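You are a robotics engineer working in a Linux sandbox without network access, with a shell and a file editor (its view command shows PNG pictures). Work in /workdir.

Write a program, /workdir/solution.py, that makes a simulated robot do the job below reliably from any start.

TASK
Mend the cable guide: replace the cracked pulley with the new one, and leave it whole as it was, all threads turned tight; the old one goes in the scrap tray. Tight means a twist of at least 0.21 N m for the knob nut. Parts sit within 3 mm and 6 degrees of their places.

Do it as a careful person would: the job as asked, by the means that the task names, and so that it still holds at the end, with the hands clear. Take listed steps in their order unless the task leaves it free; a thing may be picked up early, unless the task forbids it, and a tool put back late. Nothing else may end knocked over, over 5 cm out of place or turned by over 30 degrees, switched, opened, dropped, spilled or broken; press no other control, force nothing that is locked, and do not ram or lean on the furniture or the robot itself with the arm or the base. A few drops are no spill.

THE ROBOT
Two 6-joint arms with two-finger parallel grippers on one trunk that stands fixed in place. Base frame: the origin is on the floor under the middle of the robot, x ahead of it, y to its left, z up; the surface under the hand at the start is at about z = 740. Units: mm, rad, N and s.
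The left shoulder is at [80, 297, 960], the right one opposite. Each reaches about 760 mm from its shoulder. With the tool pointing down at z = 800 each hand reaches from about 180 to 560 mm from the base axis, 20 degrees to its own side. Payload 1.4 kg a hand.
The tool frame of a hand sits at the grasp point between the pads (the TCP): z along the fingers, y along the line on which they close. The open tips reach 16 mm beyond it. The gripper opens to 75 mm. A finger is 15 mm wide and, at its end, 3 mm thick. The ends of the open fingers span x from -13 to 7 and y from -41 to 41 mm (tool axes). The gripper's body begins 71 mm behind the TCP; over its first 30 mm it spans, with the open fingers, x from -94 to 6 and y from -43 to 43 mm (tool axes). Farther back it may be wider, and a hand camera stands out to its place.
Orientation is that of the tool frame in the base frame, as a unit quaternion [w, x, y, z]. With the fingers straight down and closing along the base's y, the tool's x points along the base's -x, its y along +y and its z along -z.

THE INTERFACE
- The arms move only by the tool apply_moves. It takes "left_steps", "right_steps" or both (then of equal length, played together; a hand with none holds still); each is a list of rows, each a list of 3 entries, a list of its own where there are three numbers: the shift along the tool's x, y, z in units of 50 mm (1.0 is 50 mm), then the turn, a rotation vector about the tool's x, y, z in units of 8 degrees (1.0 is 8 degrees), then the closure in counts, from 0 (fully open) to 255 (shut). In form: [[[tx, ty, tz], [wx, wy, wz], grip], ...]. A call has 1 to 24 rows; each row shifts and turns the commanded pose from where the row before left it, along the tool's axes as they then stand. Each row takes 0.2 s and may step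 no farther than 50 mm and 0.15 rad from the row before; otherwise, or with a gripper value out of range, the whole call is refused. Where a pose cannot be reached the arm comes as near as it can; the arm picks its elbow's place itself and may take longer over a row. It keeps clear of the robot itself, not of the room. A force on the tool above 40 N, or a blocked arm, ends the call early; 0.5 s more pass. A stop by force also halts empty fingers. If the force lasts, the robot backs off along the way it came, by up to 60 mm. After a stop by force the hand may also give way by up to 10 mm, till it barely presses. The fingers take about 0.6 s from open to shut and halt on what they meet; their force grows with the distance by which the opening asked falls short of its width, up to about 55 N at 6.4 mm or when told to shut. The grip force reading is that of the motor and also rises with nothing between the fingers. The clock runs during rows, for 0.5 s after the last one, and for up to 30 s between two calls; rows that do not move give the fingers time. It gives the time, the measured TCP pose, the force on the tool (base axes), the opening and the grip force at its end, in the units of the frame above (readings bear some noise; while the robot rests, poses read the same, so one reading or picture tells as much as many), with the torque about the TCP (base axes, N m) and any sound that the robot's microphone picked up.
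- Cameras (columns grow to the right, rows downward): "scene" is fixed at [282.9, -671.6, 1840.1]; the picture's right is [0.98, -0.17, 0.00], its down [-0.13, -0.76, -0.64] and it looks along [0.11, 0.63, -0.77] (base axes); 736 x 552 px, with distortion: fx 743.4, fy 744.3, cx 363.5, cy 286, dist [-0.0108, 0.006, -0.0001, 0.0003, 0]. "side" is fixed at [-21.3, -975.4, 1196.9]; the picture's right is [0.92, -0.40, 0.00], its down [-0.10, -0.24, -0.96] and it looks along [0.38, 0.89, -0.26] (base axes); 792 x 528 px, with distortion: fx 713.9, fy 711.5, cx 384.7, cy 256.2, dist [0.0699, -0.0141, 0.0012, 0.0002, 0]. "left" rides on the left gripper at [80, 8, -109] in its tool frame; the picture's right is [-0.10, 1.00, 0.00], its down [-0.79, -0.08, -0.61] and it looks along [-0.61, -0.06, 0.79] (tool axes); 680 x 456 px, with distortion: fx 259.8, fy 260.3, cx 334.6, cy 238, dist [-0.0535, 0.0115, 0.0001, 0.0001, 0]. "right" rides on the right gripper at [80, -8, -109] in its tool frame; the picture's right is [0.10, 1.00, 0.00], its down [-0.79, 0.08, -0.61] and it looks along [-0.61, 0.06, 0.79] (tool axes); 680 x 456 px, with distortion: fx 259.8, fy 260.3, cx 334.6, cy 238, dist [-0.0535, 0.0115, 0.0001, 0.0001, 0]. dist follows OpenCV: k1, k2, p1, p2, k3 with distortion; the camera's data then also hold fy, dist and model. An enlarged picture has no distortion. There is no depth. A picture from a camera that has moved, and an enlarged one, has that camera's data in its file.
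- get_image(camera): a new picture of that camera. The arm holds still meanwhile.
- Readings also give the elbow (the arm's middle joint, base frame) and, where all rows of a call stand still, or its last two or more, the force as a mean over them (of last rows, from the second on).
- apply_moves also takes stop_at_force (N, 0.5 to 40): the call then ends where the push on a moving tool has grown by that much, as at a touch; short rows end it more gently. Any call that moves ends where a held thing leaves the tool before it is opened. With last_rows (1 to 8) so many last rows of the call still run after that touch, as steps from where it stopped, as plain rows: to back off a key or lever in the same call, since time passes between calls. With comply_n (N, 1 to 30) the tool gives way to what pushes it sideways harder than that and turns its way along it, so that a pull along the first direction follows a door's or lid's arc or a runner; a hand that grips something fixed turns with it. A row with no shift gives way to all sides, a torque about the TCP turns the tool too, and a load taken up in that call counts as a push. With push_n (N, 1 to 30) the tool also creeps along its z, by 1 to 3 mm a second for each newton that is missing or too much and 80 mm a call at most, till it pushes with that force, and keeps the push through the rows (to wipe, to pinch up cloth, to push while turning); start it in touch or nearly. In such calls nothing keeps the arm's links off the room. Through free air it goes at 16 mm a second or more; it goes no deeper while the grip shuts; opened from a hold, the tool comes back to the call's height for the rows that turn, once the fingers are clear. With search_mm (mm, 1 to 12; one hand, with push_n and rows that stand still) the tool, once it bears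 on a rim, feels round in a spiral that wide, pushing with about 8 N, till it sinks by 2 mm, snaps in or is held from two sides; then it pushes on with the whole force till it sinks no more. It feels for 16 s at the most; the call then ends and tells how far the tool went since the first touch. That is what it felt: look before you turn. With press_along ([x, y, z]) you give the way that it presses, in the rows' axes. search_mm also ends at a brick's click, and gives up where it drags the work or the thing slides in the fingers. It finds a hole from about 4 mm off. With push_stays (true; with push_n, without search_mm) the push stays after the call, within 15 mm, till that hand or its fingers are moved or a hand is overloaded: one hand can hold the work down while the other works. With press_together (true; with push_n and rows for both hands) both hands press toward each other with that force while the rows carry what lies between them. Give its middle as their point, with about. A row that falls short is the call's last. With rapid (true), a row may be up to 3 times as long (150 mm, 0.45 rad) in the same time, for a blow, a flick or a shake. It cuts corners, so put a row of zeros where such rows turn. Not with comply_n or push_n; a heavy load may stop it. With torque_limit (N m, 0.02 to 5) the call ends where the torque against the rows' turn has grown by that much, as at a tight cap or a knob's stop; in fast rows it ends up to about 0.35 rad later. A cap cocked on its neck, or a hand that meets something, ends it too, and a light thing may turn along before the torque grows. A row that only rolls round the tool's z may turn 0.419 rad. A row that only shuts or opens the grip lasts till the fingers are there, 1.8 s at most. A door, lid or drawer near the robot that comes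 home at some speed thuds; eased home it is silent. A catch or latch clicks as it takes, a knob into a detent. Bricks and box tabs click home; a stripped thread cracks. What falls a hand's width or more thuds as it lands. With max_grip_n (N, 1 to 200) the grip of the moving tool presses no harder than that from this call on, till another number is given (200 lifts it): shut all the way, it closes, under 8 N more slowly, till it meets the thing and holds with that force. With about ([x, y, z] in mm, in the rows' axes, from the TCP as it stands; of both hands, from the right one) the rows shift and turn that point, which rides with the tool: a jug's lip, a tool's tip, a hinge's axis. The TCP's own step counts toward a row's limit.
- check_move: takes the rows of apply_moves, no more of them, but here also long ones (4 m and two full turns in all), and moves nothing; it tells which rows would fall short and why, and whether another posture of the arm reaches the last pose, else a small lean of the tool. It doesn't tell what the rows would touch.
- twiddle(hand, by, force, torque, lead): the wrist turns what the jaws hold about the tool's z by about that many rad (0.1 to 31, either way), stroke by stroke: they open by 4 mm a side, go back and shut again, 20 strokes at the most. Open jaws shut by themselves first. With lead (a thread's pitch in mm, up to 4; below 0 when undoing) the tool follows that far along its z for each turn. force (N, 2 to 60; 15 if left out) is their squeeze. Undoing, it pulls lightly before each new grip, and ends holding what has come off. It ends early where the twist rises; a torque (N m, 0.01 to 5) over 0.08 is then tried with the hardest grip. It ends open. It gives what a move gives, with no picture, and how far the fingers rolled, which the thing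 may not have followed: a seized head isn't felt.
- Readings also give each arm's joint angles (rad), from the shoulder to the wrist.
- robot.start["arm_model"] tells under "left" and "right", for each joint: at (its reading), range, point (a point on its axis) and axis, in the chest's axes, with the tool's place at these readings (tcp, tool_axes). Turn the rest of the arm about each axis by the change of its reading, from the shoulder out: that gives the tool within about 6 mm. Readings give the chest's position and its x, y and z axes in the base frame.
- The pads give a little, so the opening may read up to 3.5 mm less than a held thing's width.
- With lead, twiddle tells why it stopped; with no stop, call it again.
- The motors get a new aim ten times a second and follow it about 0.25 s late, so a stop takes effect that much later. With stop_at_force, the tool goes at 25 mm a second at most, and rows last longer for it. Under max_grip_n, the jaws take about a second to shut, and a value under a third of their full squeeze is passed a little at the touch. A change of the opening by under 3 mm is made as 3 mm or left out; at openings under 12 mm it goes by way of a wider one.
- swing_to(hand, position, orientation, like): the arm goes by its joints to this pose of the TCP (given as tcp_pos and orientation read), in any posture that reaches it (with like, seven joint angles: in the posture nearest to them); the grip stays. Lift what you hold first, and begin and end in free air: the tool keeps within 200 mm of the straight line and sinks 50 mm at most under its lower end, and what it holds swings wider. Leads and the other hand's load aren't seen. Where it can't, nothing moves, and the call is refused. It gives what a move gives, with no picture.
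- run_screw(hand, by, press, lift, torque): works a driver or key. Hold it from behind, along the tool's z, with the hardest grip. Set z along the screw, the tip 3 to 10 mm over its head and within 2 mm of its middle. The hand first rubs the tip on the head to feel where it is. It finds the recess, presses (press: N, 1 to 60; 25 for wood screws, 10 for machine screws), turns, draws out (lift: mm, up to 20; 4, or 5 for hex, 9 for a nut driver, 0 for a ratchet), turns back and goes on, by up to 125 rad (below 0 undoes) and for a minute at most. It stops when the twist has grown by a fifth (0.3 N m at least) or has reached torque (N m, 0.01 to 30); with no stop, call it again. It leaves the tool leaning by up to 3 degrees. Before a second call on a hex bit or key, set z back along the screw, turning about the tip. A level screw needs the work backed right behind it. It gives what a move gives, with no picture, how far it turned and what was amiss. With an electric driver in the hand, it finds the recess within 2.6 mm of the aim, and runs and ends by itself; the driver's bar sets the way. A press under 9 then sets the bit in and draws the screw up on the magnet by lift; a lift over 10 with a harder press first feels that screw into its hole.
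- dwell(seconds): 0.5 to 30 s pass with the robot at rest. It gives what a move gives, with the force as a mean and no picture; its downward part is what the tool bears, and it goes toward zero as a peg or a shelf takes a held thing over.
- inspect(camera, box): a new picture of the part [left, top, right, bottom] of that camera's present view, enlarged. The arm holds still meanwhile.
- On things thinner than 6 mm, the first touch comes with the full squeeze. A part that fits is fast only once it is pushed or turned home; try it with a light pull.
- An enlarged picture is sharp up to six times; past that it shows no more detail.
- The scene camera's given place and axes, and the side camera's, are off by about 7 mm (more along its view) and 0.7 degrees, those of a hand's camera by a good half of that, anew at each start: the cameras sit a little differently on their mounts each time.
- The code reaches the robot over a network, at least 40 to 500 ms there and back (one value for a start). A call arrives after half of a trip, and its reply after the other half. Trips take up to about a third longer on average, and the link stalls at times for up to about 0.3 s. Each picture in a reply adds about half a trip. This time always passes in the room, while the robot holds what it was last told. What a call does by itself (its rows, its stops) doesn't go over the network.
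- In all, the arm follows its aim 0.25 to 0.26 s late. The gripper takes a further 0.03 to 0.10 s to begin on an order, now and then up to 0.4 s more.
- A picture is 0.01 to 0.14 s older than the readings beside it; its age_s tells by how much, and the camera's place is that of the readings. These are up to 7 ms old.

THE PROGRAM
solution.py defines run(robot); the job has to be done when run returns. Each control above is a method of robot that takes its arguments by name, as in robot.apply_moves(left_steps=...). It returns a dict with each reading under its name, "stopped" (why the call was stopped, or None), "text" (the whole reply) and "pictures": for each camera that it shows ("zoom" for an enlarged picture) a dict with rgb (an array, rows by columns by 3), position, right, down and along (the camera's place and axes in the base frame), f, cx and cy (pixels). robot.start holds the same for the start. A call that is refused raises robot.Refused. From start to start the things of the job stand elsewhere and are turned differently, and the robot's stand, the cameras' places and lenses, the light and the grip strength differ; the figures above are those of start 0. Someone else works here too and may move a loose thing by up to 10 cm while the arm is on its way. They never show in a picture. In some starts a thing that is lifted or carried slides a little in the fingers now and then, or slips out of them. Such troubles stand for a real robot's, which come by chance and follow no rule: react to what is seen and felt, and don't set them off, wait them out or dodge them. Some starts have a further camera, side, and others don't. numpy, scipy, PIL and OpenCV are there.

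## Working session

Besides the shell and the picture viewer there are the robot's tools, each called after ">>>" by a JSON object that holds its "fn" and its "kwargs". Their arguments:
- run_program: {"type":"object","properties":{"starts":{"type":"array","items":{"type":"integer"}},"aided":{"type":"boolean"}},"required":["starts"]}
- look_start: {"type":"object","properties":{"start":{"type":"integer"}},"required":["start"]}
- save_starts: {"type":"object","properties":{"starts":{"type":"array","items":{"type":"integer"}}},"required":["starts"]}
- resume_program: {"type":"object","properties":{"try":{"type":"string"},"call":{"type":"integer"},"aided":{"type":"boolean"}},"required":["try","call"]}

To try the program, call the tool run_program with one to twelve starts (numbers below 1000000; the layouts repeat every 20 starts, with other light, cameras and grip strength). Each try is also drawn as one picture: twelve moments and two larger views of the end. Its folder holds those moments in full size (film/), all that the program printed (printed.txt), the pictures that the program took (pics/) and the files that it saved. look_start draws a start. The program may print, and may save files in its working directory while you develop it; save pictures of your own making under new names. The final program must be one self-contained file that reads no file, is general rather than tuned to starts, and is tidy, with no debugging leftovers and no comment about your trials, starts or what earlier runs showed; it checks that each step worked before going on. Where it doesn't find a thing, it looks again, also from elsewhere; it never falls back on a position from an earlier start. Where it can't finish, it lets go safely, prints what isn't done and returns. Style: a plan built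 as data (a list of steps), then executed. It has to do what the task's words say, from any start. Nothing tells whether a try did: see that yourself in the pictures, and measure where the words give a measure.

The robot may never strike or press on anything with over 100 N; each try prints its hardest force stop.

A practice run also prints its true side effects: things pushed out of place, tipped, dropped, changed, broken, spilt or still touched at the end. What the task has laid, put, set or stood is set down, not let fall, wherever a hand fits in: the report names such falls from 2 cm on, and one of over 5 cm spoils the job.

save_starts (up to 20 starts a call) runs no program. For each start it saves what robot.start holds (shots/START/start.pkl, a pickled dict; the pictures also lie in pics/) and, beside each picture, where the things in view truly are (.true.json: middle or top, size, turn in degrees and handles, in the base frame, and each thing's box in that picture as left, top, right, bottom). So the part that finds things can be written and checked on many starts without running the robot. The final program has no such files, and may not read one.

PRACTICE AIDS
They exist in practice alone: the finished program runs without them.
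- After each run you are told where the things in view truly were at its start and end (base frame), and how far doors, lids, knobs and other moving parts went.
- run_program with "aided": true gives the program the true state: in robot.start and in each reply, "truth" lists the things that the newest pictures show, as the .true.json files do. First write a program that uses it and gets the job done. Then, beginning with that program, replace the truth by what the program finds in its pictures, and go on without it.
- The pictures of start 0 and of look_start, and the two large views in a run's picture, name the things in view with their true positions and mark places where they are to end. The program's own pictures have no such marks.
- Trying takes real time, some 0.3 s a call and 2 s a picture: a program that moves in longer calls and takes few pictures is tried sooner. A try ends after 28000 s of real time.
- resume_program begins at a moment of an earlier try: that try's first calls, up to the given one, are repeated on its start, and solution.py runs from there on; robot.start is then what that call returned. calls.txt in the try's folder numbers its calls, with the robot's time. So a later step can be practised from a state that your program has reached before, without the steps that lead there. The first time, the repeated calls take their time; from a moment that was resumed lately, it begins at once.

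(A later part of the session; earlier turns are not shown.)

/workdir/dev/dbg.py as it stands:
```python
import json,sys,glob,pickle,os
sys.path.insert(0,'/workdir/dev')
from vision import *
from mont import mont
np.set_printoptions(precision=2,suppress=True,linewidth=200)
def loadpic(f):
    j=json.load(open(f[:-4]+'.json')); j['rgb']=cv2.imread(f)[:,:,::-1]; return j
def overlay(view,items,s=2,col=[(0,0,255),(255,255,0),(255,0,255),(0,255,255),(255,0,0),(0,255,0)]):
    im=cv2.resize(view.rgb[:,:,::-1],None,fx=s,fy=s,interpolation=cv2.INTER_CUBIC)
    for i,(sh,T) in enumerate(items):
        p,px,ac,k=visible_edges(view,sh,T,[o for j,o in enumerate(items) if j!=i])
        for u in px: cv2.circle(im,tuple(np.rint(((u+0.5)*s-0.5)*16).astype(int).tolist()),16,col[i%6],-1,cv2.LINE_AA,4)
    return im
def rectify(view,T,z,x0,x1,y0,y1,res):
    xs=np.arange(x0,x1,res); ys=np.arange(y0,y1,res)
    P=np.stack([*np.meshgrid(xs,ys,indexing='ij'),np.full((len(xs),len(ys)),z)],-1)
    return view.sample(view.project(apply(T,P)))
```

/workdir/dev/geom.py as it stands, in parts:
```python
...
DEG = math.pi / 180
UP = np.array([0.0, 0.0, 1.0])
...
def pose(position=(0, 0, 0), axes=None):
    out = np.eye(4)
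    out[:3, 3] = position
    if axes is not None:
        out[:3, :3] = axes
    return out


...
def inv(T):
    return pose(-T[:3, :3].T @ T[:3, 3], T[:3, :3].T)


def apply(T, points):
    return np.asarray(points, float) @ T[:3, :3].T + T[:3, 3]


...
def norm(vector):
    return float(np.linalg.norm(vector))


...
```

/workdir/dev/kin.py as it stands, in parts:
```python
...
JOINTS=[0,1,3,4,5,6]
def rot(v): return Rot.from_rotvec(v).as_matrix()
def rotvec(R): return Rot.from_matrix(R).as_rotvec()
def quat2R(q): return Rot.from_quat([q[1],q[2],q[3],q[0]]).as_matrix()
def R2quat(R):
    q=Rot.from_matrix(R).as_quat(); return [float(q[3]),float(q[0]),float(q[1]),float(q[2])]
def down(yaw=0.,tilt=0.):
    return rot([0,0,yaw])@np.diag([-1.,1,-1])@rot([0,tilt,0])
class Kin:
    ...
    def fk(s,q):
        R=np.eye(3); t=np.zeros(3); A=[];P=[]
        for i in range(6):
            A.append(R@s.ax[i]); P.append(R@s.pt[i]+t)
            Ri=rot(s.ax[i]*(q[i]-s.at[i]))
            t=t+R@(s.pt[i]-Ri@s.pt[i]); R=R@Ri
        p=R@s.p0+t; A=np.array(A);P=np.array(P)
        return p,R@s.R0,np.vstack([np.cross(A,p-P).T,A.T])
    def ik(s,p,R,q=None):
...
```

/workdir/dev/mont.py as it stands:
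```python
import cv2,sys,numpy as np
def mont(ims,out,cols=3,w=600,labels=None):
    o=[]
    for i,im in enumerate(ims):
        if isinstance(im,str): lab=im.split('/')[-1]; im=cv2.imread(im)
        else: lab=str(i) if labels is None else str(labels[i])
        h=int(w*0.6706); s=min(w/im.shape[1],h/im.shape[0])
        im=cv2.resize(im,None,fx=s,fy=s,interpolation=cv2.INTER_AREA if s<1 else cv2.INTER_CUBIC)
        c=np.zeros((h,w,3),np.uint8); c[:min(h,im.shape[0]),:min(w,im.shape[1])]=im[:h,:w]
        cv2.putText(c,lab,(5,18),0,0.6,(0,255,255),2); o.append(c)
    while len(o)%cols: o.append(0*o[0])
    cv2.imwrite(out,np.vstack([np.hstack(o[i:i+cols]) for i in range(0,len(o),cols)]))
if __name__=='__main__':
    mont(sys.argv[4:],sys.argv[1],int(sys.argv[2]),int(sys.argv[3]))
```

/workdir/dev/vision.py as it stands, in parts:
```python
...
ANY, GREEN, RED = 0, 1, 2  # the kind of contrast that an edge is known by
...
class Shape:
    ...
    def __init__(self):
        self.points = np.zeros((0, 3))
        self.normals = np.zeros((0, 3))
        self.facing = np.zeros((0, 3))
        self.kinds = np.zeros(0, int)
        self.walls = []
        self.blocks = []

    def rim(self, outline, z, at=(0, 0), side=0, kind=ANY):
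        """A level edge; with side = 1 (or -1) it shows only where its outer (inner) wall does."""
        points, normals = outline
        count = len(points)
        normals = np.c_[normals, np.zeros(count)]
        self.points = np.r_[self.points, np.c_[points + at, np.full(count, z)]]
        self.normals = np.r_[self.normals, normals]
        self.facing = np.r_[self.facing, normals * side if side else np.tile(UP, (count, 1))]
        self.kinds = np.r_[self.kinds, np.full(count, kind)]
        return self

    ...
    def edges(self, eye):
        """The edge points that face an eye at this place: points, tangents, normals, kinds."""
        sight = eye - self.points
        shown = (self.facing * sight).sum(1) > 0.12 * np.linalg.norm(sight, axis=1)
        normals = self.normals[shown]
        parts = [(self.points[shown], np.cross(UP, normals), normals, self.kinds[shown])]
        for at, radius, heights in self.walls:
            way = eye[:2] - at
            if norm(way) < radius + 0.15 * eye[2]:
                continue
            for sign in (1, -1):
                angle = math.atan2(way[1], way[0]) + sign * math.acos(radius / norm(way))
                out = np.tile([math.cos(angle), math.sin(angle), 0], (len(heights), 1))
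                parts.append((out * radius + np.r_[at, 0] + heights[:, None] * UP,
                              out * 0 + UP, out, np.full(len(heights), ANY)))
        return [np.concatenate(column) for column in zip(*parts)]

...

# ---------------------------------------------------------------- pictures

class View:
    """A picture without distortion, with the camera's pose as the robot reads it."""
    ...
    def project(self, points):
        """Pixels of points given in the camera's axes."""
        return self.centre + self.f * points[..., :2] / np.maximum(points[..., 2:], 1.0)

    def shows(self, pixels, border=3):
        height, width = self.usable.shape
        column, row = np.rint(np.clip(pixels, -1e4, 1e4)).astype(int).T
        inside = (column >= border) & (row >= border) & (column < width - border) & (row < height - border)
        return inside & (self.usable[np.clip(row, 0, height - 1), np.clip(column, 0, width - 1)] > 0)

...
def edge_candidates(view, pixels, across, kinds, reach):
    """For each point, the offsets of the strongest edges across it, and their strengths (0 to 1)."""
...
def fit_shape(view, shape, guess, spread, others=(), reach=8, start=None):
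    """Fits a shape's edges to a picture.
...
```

View /workdir/pics/a.png

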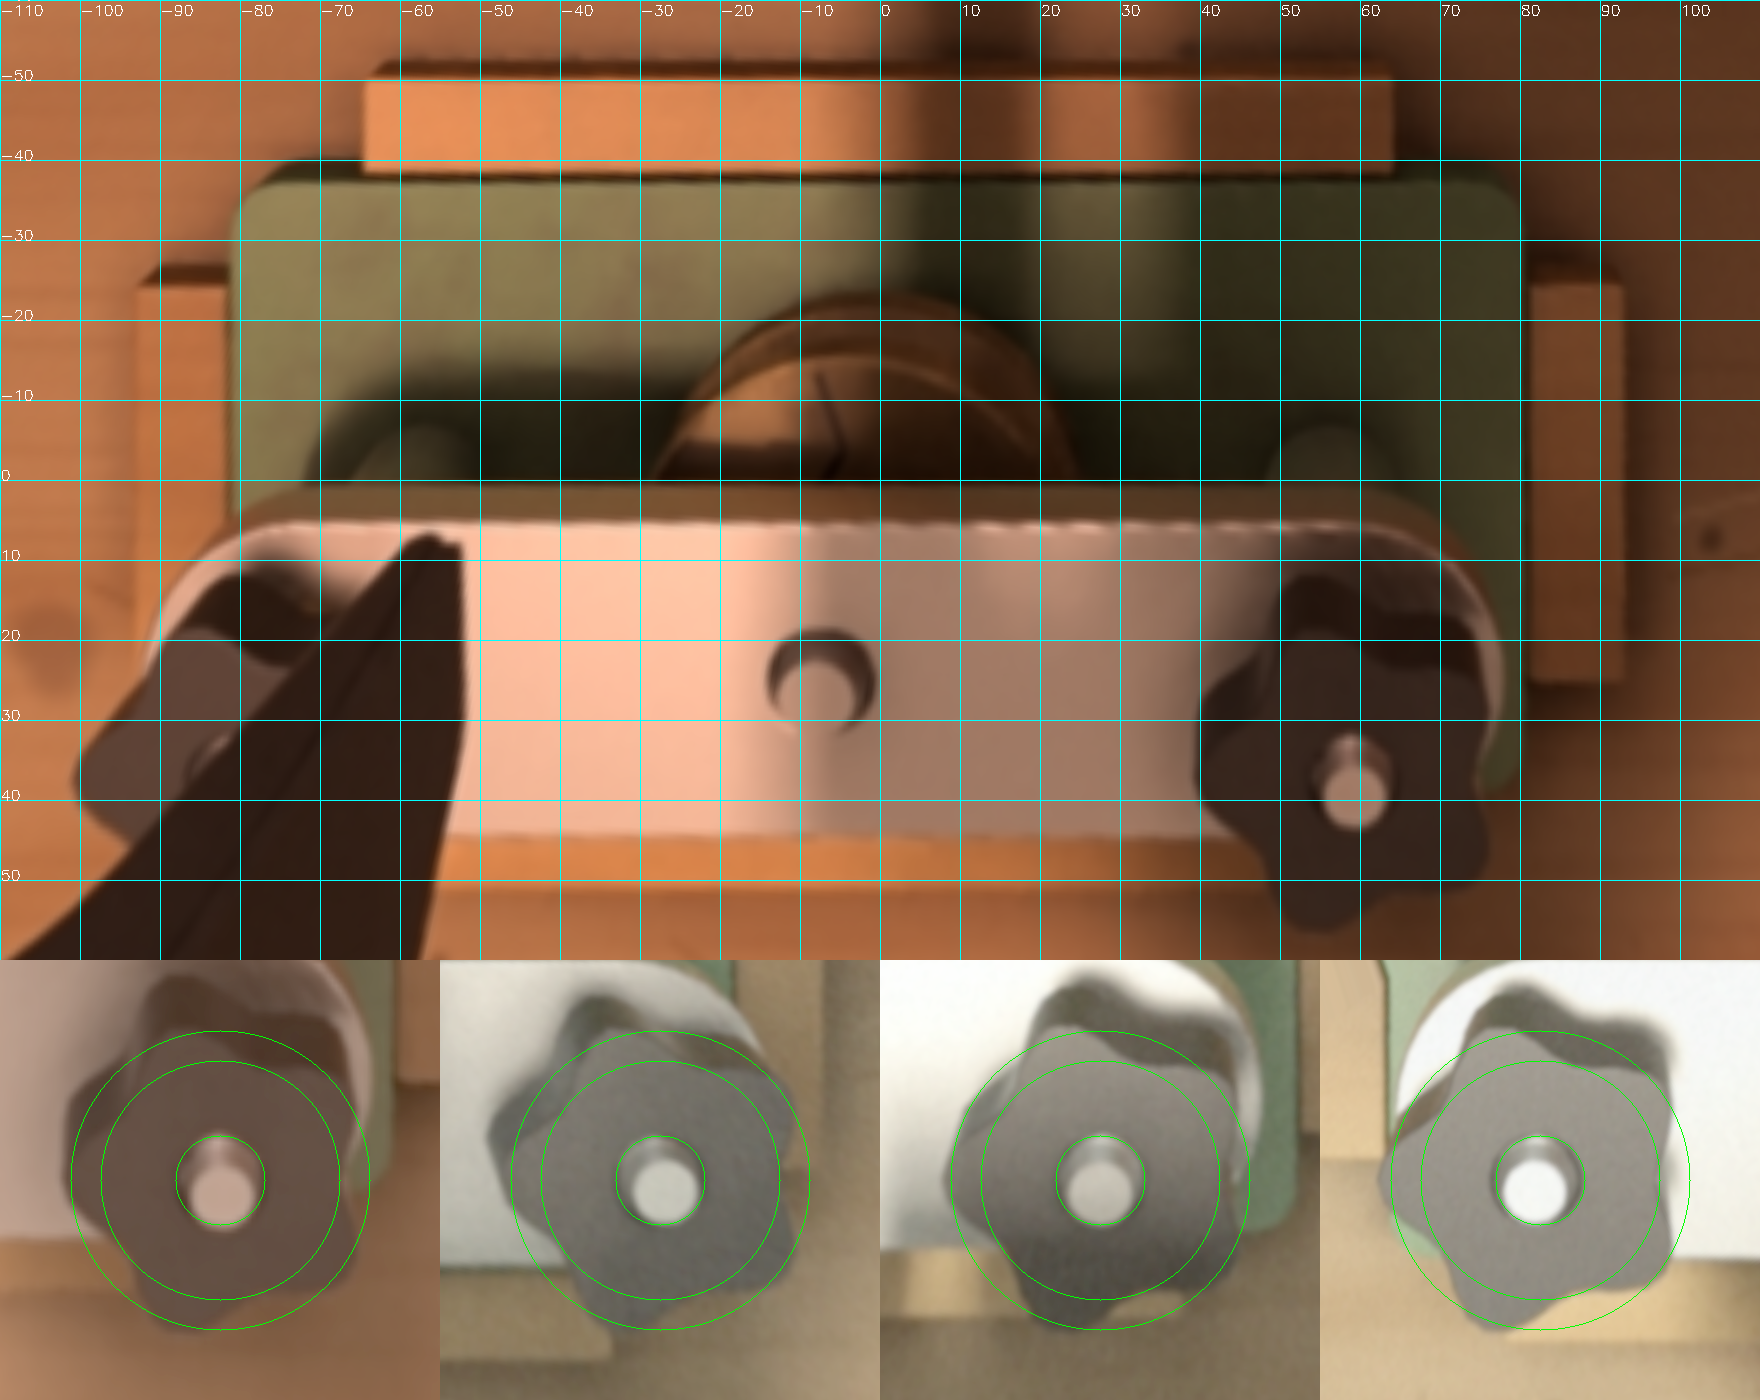

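```bash
cd /workdir; cat dev/kin.py > solution.py; cat >> solution.py <<'EOF'
import pickle,os
def run(robot):
    log=[]
    def sw(side,p,R):
        r=robot.swing_to(hand=side,position=list(map(float,p)),orientation=R2quat(R)); return robot.dwell(seconds=1)
    def pic(tag,cam,box=None):
        r=robot.get_image(camera=cam) if box is None else robot.inspect(camera=cam,box=box)
        log.append((tag,cam,box,r))
    def grip(side,g):
        r=robot.apply_moves(**{side+'_steps':[[[0,0,0],[0,0,0],g]]*2}); print(g,r[side+'_finger_gap'],r[side+'_grasp_force']); log.append(('grip',side,g,r))
    sc=robot.start['pictures']['side']
    def box(P,h):
        c=np.array([sc['right'],sc['down'],sc['along']])@(np.array(P)-sc['position']); u=np.array([sc['cx'],sc['cy']])+sc['f']*c[:2]/c[2]
        return [int(u[0]-1.5*h),int(u[1]-h),int(u[0]+1.5*h),int(u[1]+h)]
    a=np.arctan2(sc['along'][1],sc['along'][0]); print(sc['position'],a)
    for yaw in [a-np.pi/2,a]:
        r=sw('right',[330,-250,960],down(yaw)); log.append(('sw','right',yaw,r))
        pic('s','side',box([345,-250,1000],55))
    for side,y in [('right',-150),('left',200)]:
        r=sw(side,[290,y,800],down()); log.append(('sw',side,0,r))
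        for g in [0,80,160,255]:
            grip(side,g); pic('g%d'%g,side,[240,180,430,307])
        grip(side,0)
        pic('f',side,[0,0,680,456])
    pickle.dump((robot.start,log),open('log.pkl','wb'))
    side='left';K=Kin(robot.start,side)
    p=np.array([400.,170,900]); R=down(); sw(side,p,R); q,e=K.ik(p,R)
    def to(qs):
        nonlocal p,R
        rows=[]
        for qn in qs:
            pn,Rn,_=K.fk(qn)
            rows.append([(R.T@(pn-p)/50).tolist(),(rotvec(R.T@Rn)/np.radians(8)).tolist(),0]); p,R=pn,Rn
        r=robot.apply_moves(**{side+'_steps':rows})
        return rd(r)
    def rd(r):
        from scipy.spatial.transform import Rotation
        qq,e=K.ik(np.array(r[side+'_tcp_pos']),quat2R(r[side+'_orientation']),q)
        return np.round((np.array(r[side+'_joint angles'])[JOINTS]-q)*1000).astype(int)
    print('step',to([q+[0,0,0,.06,.06,.06]]))
    for i in range(4): print(rd(robot.dwell(seconds=0.5)))
    print('back',to([q]))
    for i in range(4): print(rd(robot.dwell(seconds=0.5)))
    for A in [.02,.03,.035,.04,.04,.045,.045,.05,.05,-.02,-.03,-.035,-.04,-.04,-.045,-.045,-.05,-.05]:
        print('pulse',A,to([q+A*np.array([.5,1,.7,.8,.8,.8]),q,q]))
    for sgn in [1,-1,1,-1]:
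        to([q+sgn*.06]*3)
        print('dither',sgn,to([q+sgn*(-1)**(i//2+1)*np.array([.025,.05,.04,.05,.04,.04])*(1-i/24) for i in range(23)]+[q]))
EOF
```

```text
(no output)
```

>>> {"fn": "run_program", "kwargs": {"starts": [0]}}

```text
start 0: the program crashed; ended at 68 s after 61 calls; force stops 0; side effects: none; picture: runs/005_start0/film.png
truly, at the start (base frame, mm): new pulley middle [546.0, 449.0, 762.0], turned 58.0 degrees; cover bar middle [482.0, 115.0, 795.0], turned -90.0 degrees; knob nut middle [482.0, 171.0, 807.0], turned -90.0 degrees; knob nut middle [482.0, 59.0, 807.0], turned -90.0 degrees; cracked pulley middle [482.0, 115.0, 772.0], turned -90.0 degrees; guide scrap top [522.0, -165.0, 757.0], turned -90.0 degrees; guide parts board middle [452.0, 115.0, 751.0], turned -90.0 degrees; guide frame middle [482.0, 115.0, 785.0], turned -90.0 degrees; scrap tray middle [522.0, -165.0, 768.0], turned -90.0 degrees; guide leaflet middle [691.0, 115.0, 873.0], turned -90.0 degrees
truly, at the end (base frame, mm): new pulley middle [546.0, 449.0, 762.0], turned 58.0 degrees; bronze collar middle [482.0, 115.0, 786.0], turned -90.0 degrees; cover bar middle [482.0, 115.0, 795.0], turned -90.0 degrees; knob nut middle [482.0, 171.0, 807.0], turned -90.0 degrees; knob nut middle [482.0, 59.0, 807.0], turned -90.0 degrees; cracked pulley middle [482.0, 115.0, 772.0], turned -90.0 degrees; guide scrap top [522.0, -165.0, 757.0], turned -90.0 degrees; guide frame middle [482.0, 115.0, 785.0], turned -90.0 degrees; guide parts board middle [452.0, 115.0, 751.0], turned -90.0 degrees; scrap tray middle [522.0, -165.0, 768.0], turned -90.0 degrees; guide leaflet middle [691.0, 115.0, 873.0], turned -90.0 degrees
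[ -21.3 -975.4 1196.9] 1.16055743444425
0 75.0 0.1
80 51.0 0.1
160 28.0 0.1
255 0.0 42.3
0 74.2 0.1
0 75.0 0.0
80 51.0 0.0
160 28.0 0.0
255 0.0 42.2
0 75.0 0.0
step [  5 -17  11  32  33  40]
[  5 -17  11  37  45  50]
[  5 -17  11  37  45  50]
[  5 -17  11  37  45  50]
[  5 -17  11  37  45  50]
back [  5 -17  11  23  24  22]
[  5 -17  11  16  16  15]
[  5 -17  10  16  16  15]
[  5 -17  10  16  16  15]
[  5 -17  10  16  16  15]
pulse 0.02 [ 5 -5 10 16 16 15]
pulse 0.03 [ 6 -3 10 14 16 15]
pulse 0.035 [ 6 -3 10 16 16 15]
pulse 0.04 [ 5 -1 11 12 16 15]
pulse 0.04 [ 3  2 11 12 14 10]
pulse 0.045 [ 3  6 11 12 14 10]
pulse 0.045 [ 3  7 10 14 14  8]
pulse 0.05 [ 3  7 13 12 14 10]
pulse 0.05 [ 3  9 20 12 14 10]
pulse -0.02 [ 3  7 17  5 10  6]
pulse -0.03 [-1  7  4  5  2 -1]
pulse -0.035 [-1  7  4  0  0 -6]
pulse -0.04 [-2  7 -1  2 -4 -6]
pulse -0.04 [ -9   7  -6   4  -5 -13]
pulse -0.045 [ -6   7 -11   0  -5 -13]
pulse -0.045 [ -6   4 -11   2  -7 -15]
pulse -0.05 [ -6   0 -11   0  -7 -15]
pulse -0.05 [ -6   2 -27  -2  -9 -13]
Traceback (most recent call last):
  File "solution.py", line 85, in run
    to([q+sgn*.06]*3)
    ~~^^^^^^^^^^^^^^^
  File "solution.py", line 72, in to
    r=robot.apply_moves(**{side+'_steps':rows})
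Refused: row 1 steps farther than a row can; nothing moved
```

```bash
cd /workdir; cat runs/005*/printed.txt | head -14; python3 dev/mont.py pics/a.png 3 640 $(ls runs/005*/pics/*zoom.png | head -7)  $(ls runs/005*/pics/*zoom.png | tail -2)
```

```text
[ -21.3 -975.4 1196.9] 1.16055743444425
0 75.0 0.1
80 51.0 0.1
160 28.0 0.1
255 0.0 42.3
0 74.2 0.1
0 75.0 0.0
80 51.0 0.0
160 28.0 0.0
255 0.0 42.2
0 75.0 0.0
step [  5 -17  11  32  33  40]
[  5 -17  11  37  45  50]
[  5 -17  11  37  45  50]
```

View /workdir/pics/a.png

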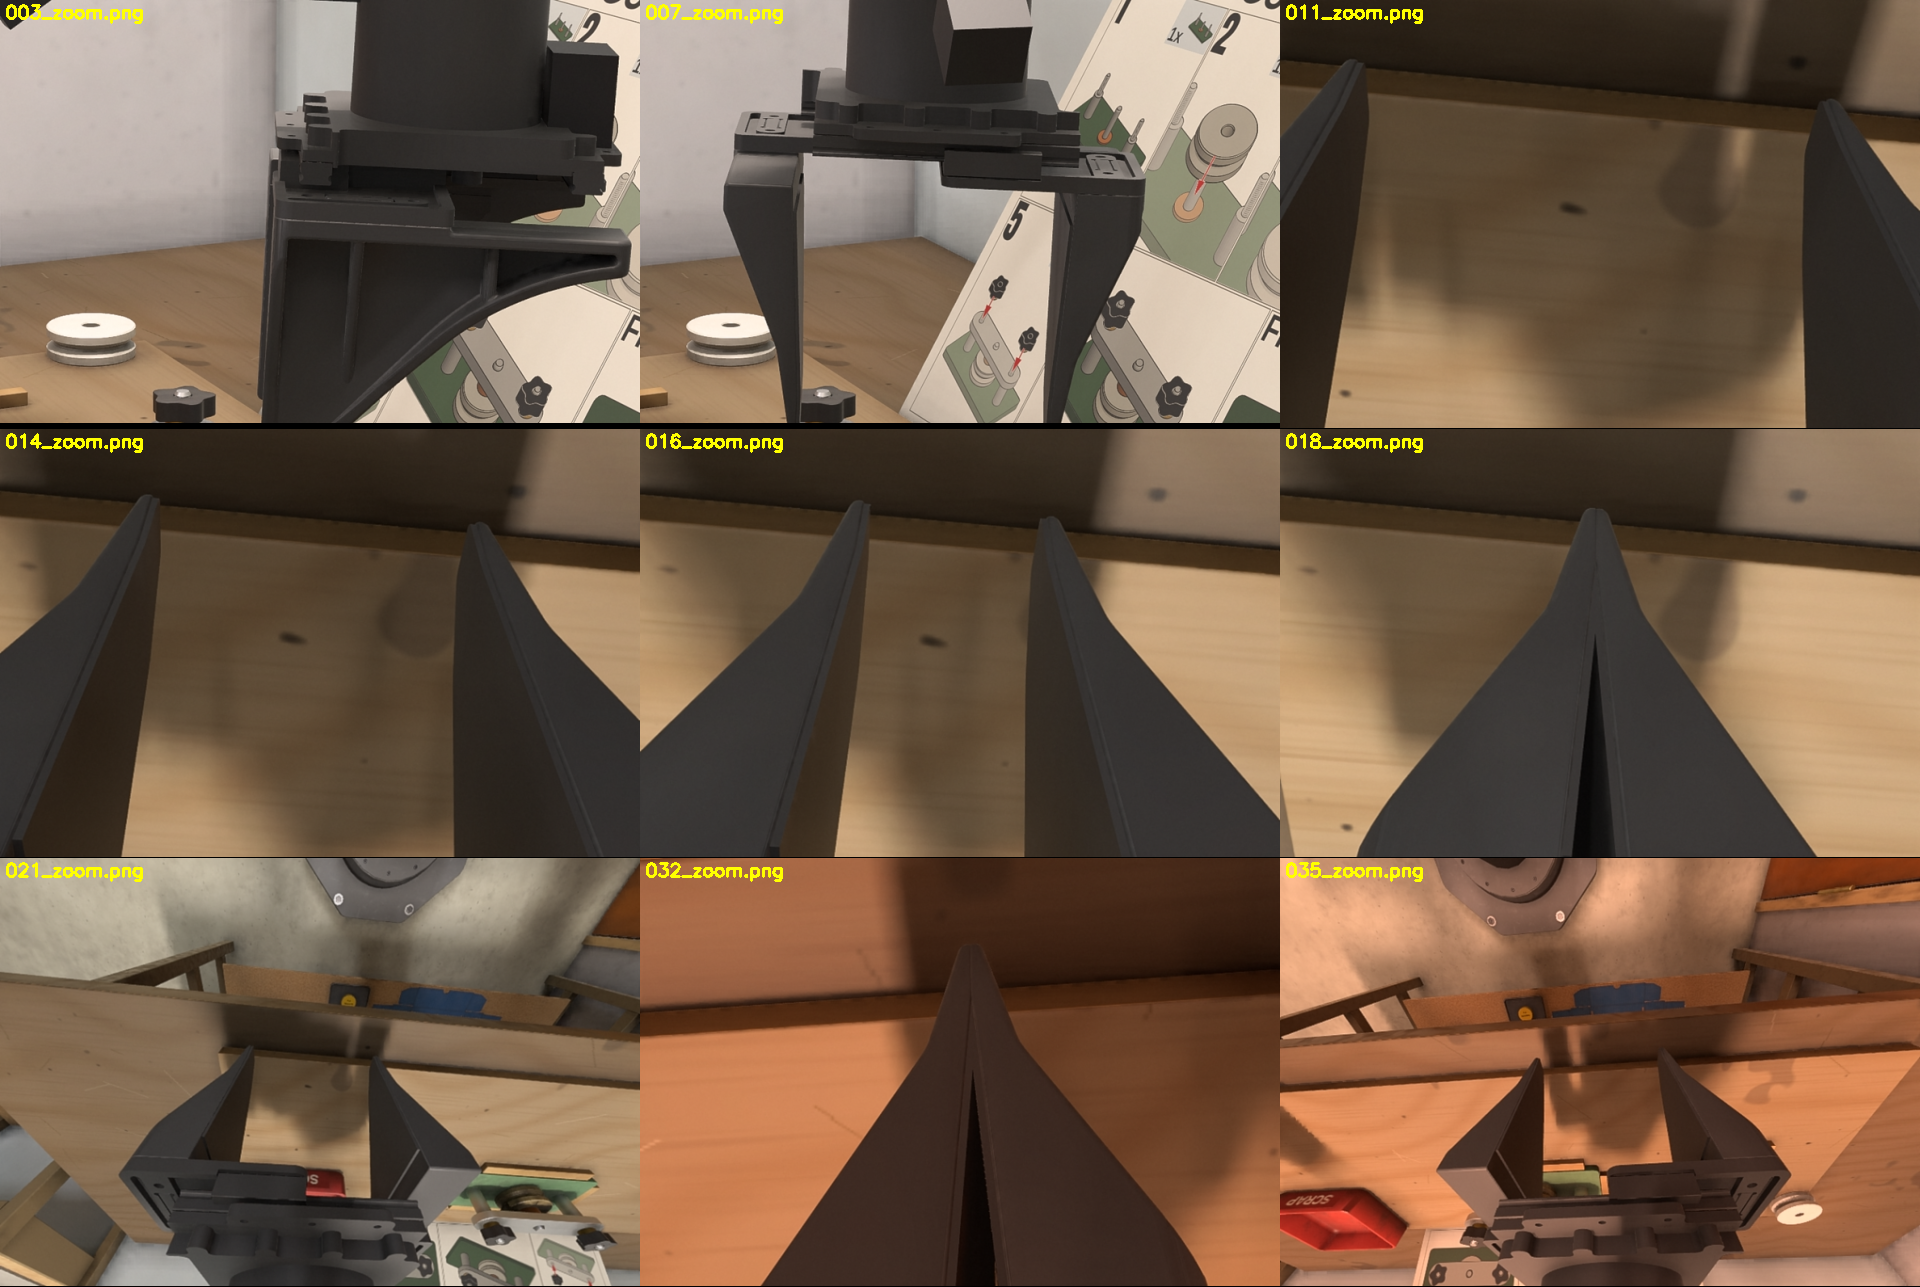

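```bash
cd /workdir; cat > dev/t2.py <<'EOF'
from dbg import *
from kin import quat2R
from scipy.optimize import least_squares
start,log=pickle.load(open('runs/005_start0/log.pkl','rb'))
views=[];last={}
for tag,side,b,r in log:
    if tag in('sw','grip'): last=r
    elif tag[0] in 'gf':
        v=View(r['pictures']['zoom']); Tt=pose(last[side+'_tcp_pos'],quat2R(last[side+'_orientation']))
        M=inv(Tt)@v.pose; print(side,tag,M[:3,3],last[side+'_finger_gap'])
        views.append((side,v,last[side+'_finger_gap'],M))
# hand-picked corners (right hand), in the montage's 640 px wide tiles
s=680/640
pk={1:dict(tipL=(152,495-429),tipR=(478,522-429),kL=(77,593-429),kR=(553,627-429),iL=(161,545-429),iR=(457,572-429),jL=(151,660-429),jR=(453,690-429)),
    2:dict(tipL=(861-640,500-429),tipR=(1050-640,516-429),kL=(799-640,600-429),kR=(1114-640,623-429),iL=(868-640,548-429),iR=(1031-640,565-429),jL=(858-640,665-429),jR=(1025-640,680-429))}
for n in ['tip','k','i','j']:
    def res(x):
        o=[]
        for k in pk:
            side,v,g,M=views[k]
            for sg,S in((-1,'L'),(1,'R')):
                o+=list(v.project(apply(inv(M),[x[0],x[3]+sg*(g/2+x[1]),x[2]]))-np.array(pk[k][n+S])*s)
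        return o
    r=least_squares(res,[7,0,0,0]); print(n,r.x,np.abs(r.fun).max())
pickle.dump(views,open('pics/fv.pkl','wb'))
side,v,g,M=views[4]
def res(x):
    return list(v.project(apply(inv(M),[x[0],x[3]-(g/2+x[1]),x[2]]))-np.array([120,1172-858])*s)+list(v.project(apply(inv(M),[x[0],x[3]+(g/2+x[1]),x[2]]))-np.array([478,1166-858])*s)
ims=[cv2.imread(f) for f in sorted(glob.glob('runs/005*/pics/*zoom.png'))]
cv2.imwrite('pics/a.png',np.vstack([cv2.resize(np.clip((i/255.)**.5*255,0,255).astype(np.uint8),(1360,912))[a:b] for i,a,b in [(ims[6],350,800),(ims[3],100,560)]]))
EOF
python3 dev/t2.py
```

```text
right g0 [  79.84   -8.59 -108.79] 75.0
right g80 [  79.82   -8.67 -108.78] 51.0
right g160 [  79.8    -8.63 -108.87] 28.0
right g255 [  79.6    -8.73 -108.97] 0.0
right f [  79.72   -8.53 -109.01] 74.2
left g0 [  80.49    7.76 -109.73] 75.0
left g80 [  80.59    8.02 -109.57] 51.0
left g160 [  80.59    8.02 -109.57] 28.0
left g255 [  80.59    7.92 -109.57] 0.0
left f [  80.59    8.02 -109.57] 75.0
tip [ 6.68  1.9  17.59 -1.51] 0.6219571320059174
k [  6.04   8.56 -10.12  -1.16] 2.040444647327945
i [-2.32  0.14 16.22 -1.73] 3.1815165413499926
j [-16.5    0.22   1.96  -1.62] 5.780855945031647
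```

View /workdir/pics/a.png

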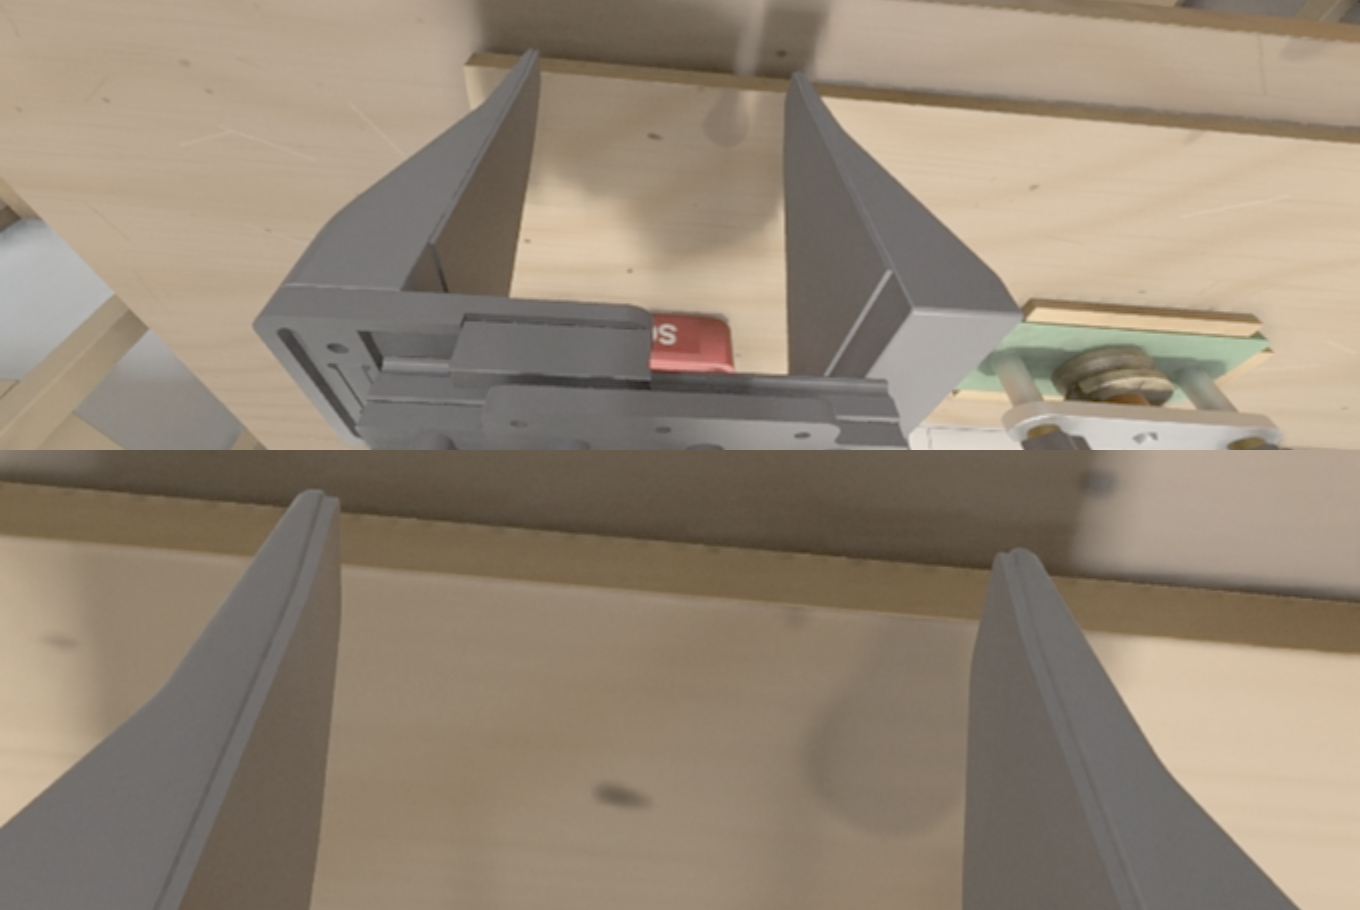

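```bash
cd /workdir; python3 - <<'EOF'
s=open('dev/vision.py').read()
s=s.replace('''        self.normals = np.zeros((0, 3))
        self.facing''','''        self.tangents = np.zeros((0, 3))
        self.normals = np.zeros((0, 3))
        self.facing''')
s=s.replace('''        self.normals = np.r_[self.normals, normals]
''','''        self.tangents = np.r_[self.tangents, np.cross(UP, normals)]
        self.normals = np.r_[self.normals, normals]
''')
s=s.replace('''        normals = self.normals[shown]
        parts = [(self.points[shown], np.cross(UP, normals), normals, self.kinds[shown])]''','''        parts = [(self.points[shown], self.tangents[shown], self.normals[shown], self.kinds[shown])]''')
s=s.replace('''# ---------------------------------------------------------------- pictures''','''class Fingers:
    """The two fingers at an opening, in the tool's axes, as the hand's camera sees them."""

    OUTER = np.array([[7.0, 2.8, 15.3], [6.5, 8.3, -11.0], [6.0, 24.0, -50.0]])
    INNER = np.array([[7.0, 0.0, 16.0], [-3.0, 0.0, 16.0], [-17.0, 0.0, 1.0], [-45.0, 0.0, -28.0]])
    TIP = np.array([[7.0, 0.3, 16.0], [7.0, 2.2, 16.0]])

    def __init__(self, gap):
        self.gap = gap

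    def edges(self, eye):
        points, tangents = [], []
        for line, step in ((self.OUTER, 1.5), (self.INNER, 2.0), (self.TIP, 0.5)):
            for a, b in zip(line, line[1:]):
                count = int(norm(b - a) / step)
                for sign in (1, -1):
                    mirror = np.array([1, sign, 1])
                    along = (np.arange(count)[:, None] + 0.5) / count
                    points.append((a + along * (b - a) + (0, self.gap / 2, 0)) * mirror)
                    tangents.append(np.tile((b - a) / norm(b - a) * mirror, (count, 1)))
        points, tangents = np.concatenate(points), np.concatenate(tangents)
        return points, tangents, np.cross(tangents, eye - points) / 150, np.full(len(points), ANY)

    def hides(self, points, eye, margin):
        if margin < 0:
            return np.zeros(len(points), bool)
        margin += 0.8
        sight = points - eye
        front = eye + sight * ((7 - eye[0]) / np.minimum(sight[:, :1], -1e-3))
        beyond = np.abs(front[:, 1]) - self.gap / 2
        thickness = np.interp(-front[:, 2], -self.OUTER[:, 2], self.OUTER[:, 1])
        by_front = (front[:, 2] < 16 + margin) & (beyond > -margin) & (beyond < thickness + margin)
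        wall = np.sign(sight[:, 1:2]) * self.gap / 2
        side = eye + sight * ((wall - eye[1]) / (sight[:, 1:2] + 1e-9))
        depth = np.interp(-side[:, 0], -self.INNER[:, 0], self.INNER[:, 2])
        by_side = (np.abs(points[:, 1]) > self.gap / 2 - margin) & (side[:, 0] < 7) \\
            & (side[:, 2] < depth + 3 * margin)
        return (points[:, 0] < 7 + margin) & (by_front | by_side | (front[:, 2] < -57))


# ---------------------------------------------------------------- pictures''')
open('dev/vision.py','w').write(s)
EOF
cat > dev/t3.py <<'EOF'
from dbg import *
from kin import quat2R
from scipy.optimize import least_squares
views=[v for v in pickle.load(open('pics/fv.pkl','rb')) if v[2]>40]
def setp(x):
    Fingers.OUTER=np.array([[7,x[0],15.3],[x[1],x[2],x[3]],[x[4],x[5],-50]])
    Fingers.INNER=np.array([[7,0,16],[x[6],0,16],[x[7],0,1],[x[8],0,-28]])
x=np.array([2.8,6.5,8.3,-11,6,24,-3,-17,-45]+[0,-1.5,1.5,0,0,0]+[0]*6,float)
cnt={}
import builtins
class F2(Fingers):
    def edges(s,eye):
        P=[];Tn=[]
        for line,cs in ((s.OUTER,(16,24)),(s.INNER,(6,10,16)),(s.TIP,(4,))):
            for a,b,c in zip(line,line[1:],cs):
                for sg in (1,-1):
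                    m=np.array([1,sg,1]); al=(np.arange(c)[:,None]+.5)/c
                    P.append((a+al*(b-a)+(0,s.gap/2,0))*m); Tn.append(np.tile((b-a)*m,(c,1)))
        return np.concatenate(P),np.concatenate(Tn)
def proj(x,view):
    side,v,g,M=view; setp(x); d=x[9:15] if side=='right' else x[15:21]
    T=inv(M)@pose(d[:3],rot(d[3:]/100)); P,Tn=F2(g).edges(None)
    u=v.project(apply(T,P)); t=v.project(apply(T,P+Tn*.01))-u; t/=np.linalg.norm(t,axis=1)[:,None]
    return u,np.c_[t[:,1],-t[:,0]]
for reach in [25,15,8,4,3]:
    obs=[]
    for view in views:
        u,n=proj(x,view); ok=view[1].shows(u,8)
        o,s=edge_candidates(view[1],u,n,np.zeros(len(u),int),reach if view[1].f>400 else max(3,reach//3))
        obs.append((u+o[:,:1]*n,n,s[:,0]*ok))
    def res(x):
        return np.concatenate([((proj(x,vw)[0]-u)*n).sum(1)*s for vw,(u,n,s) in zip(views,obs)]+[x[12:15]/.1,x[18:21]/.1,(x[[1,4]]-6.5)/.5])
    r=least_squares(res,x,loss='cauchy',f_scale=reach/5); x=r.x; print(x,np.median(np.abs(r.fun)))
setp(x)
D=[];ims=[]
for s in range(20):
    d=pickle.load(open(f'shots/{s}/start.pkl','rb'))
    for side in ('left','right'):
        v=View(d['pictures'][side]); M=inv(pose(d[side+'_tcp_pos'],quat2R(d[side+'_orientation'])))@v.pose
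        best=max((fit_shape(v,Fingers(75),inv(M),[4,4,4,.007,.007,.007],reach=8,start=inv(M)@pose(np.random.normal(size=3)*3)) for i in range(25)),key=lambda r:r[1])
        E=M@best[0]; D.append(np.r_[E[:3,3],rotvec(E[:3,:3])/DEG,best[1],M[:3,3]])
D=np.array(D); print(D[:6]); print(D.mean(0),D.std(0))
for side,v,g,M in views[:2]+views[3:5]:
    b=max((fit_shape(v,Fingers(g),inv(M),[4,4,4,.007,.007,.007],reach=12,start=inv(M)@pose(np.random.normal(size=3)*2)) for i in range(20)),key=lambda r:r[1])
    E=M@b[0]; print(side,E[:3,3],rotvec(E[:3,:3])/DEG,b[1:]); ims.append(overlay(v,[(Fingers(g),b[0])]))
mont(ims,'pics/a.png',2,800)
EOF
python3 dev/t3.py
```

```text
[  3.31   7.76   7.36 -11.24   7.35  23.9   -4.13 -17.82 -33.32   0.86  -1.82  -1.5   -0.09   0.17  -0.16  -0.62   2.79  -1.23  -0.09  -0.19  -0.1 ] 0.23599196284631957
[  3.03   7.54   7.23 -11.51   7.    23.88  -4.26 -17.46 -34.72   1.11  -1.81  -1.16  -0.11   0.04  -0.09  -0.31   2.82  -0.72  -0.06  -0.05  -0.06] 0.1795854463703902
[  3.07   7.6    7.24 -11.6    7.11  23.81  -4.09 -17.29 -34.69   1.03  -1.79  -1.02  -0.12   0.03  -0.06  -0.39   2.82  -0.62  -0.06  -0.05  -0.05] 0.1603616858291153
[  3.06   7.53   7.26 -11.49   8.47  22.23  -4.06 -17.29 -34.68   1.04  -1.8   -0.97  -0.22   0.04  -0.16  -0.37   2.82  -0.58  -0.06  -0.05  -0.02] 0.13660059557313553
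[  3.05   7.49   7.27 -11.49   8.3   22.42  -4.08 -17.32 -34.66   1.05  -1.83  -0.95  -0.3    0.04  -0.29  -0.35   2.81  -0.57  -0.07  -0.05  -0.02] 0.11936162616578717
[[  -0.23    2.84   -0.93   -0.08    0.02   -0.04    0.92   80.75    7.96 -109.93]
 [   0.91   -2.22   -1.04   -0.02   -0.13    0.02    0.94   79.81   -8.99 -108.66]
 [  -1.43   -3.9    -2.46    0.09   -0.01    0.05    0.89   79.75    7.81 -109.68]
 [   0.13    1.67   -3.98    0.2    -0.23    0.06    0.89   80.38   -7.31 -108.84]
 [   0.92    0.14    0.09    0.02   -0.18    0.01    0.95   79.99    7.97 -109.43]
 [   3.04    1.01   -6.36    0.19    0.2    -0.03    0.91   80.88   -7.41 -108.98]]
[  -1.31   -0.32   -0.65   -0.     -0.07    0.03    0.91   80.16   -0.05 -109.35] [3.23 2.07 3.24 0.16 0.16 0.11 0.05 0.51 7.88 0.39]
right [ 1.02 -1.7  -0.92] [0.07 0.15 0.03] (0.7744945532561225, 96)
right [ 1.11 -1.79 -1.11] [-0.11 -0.09  0.05] (0.7824979228103248, 122)
left [-0.4   2.8  -0.41] [ 0.03  0.03 -0.12] (0.841286795343897, 97)
left [-0.32  2.83 -0.82] [-0.07 -0.2  -0.03] (0.764898152692013, 123)
```

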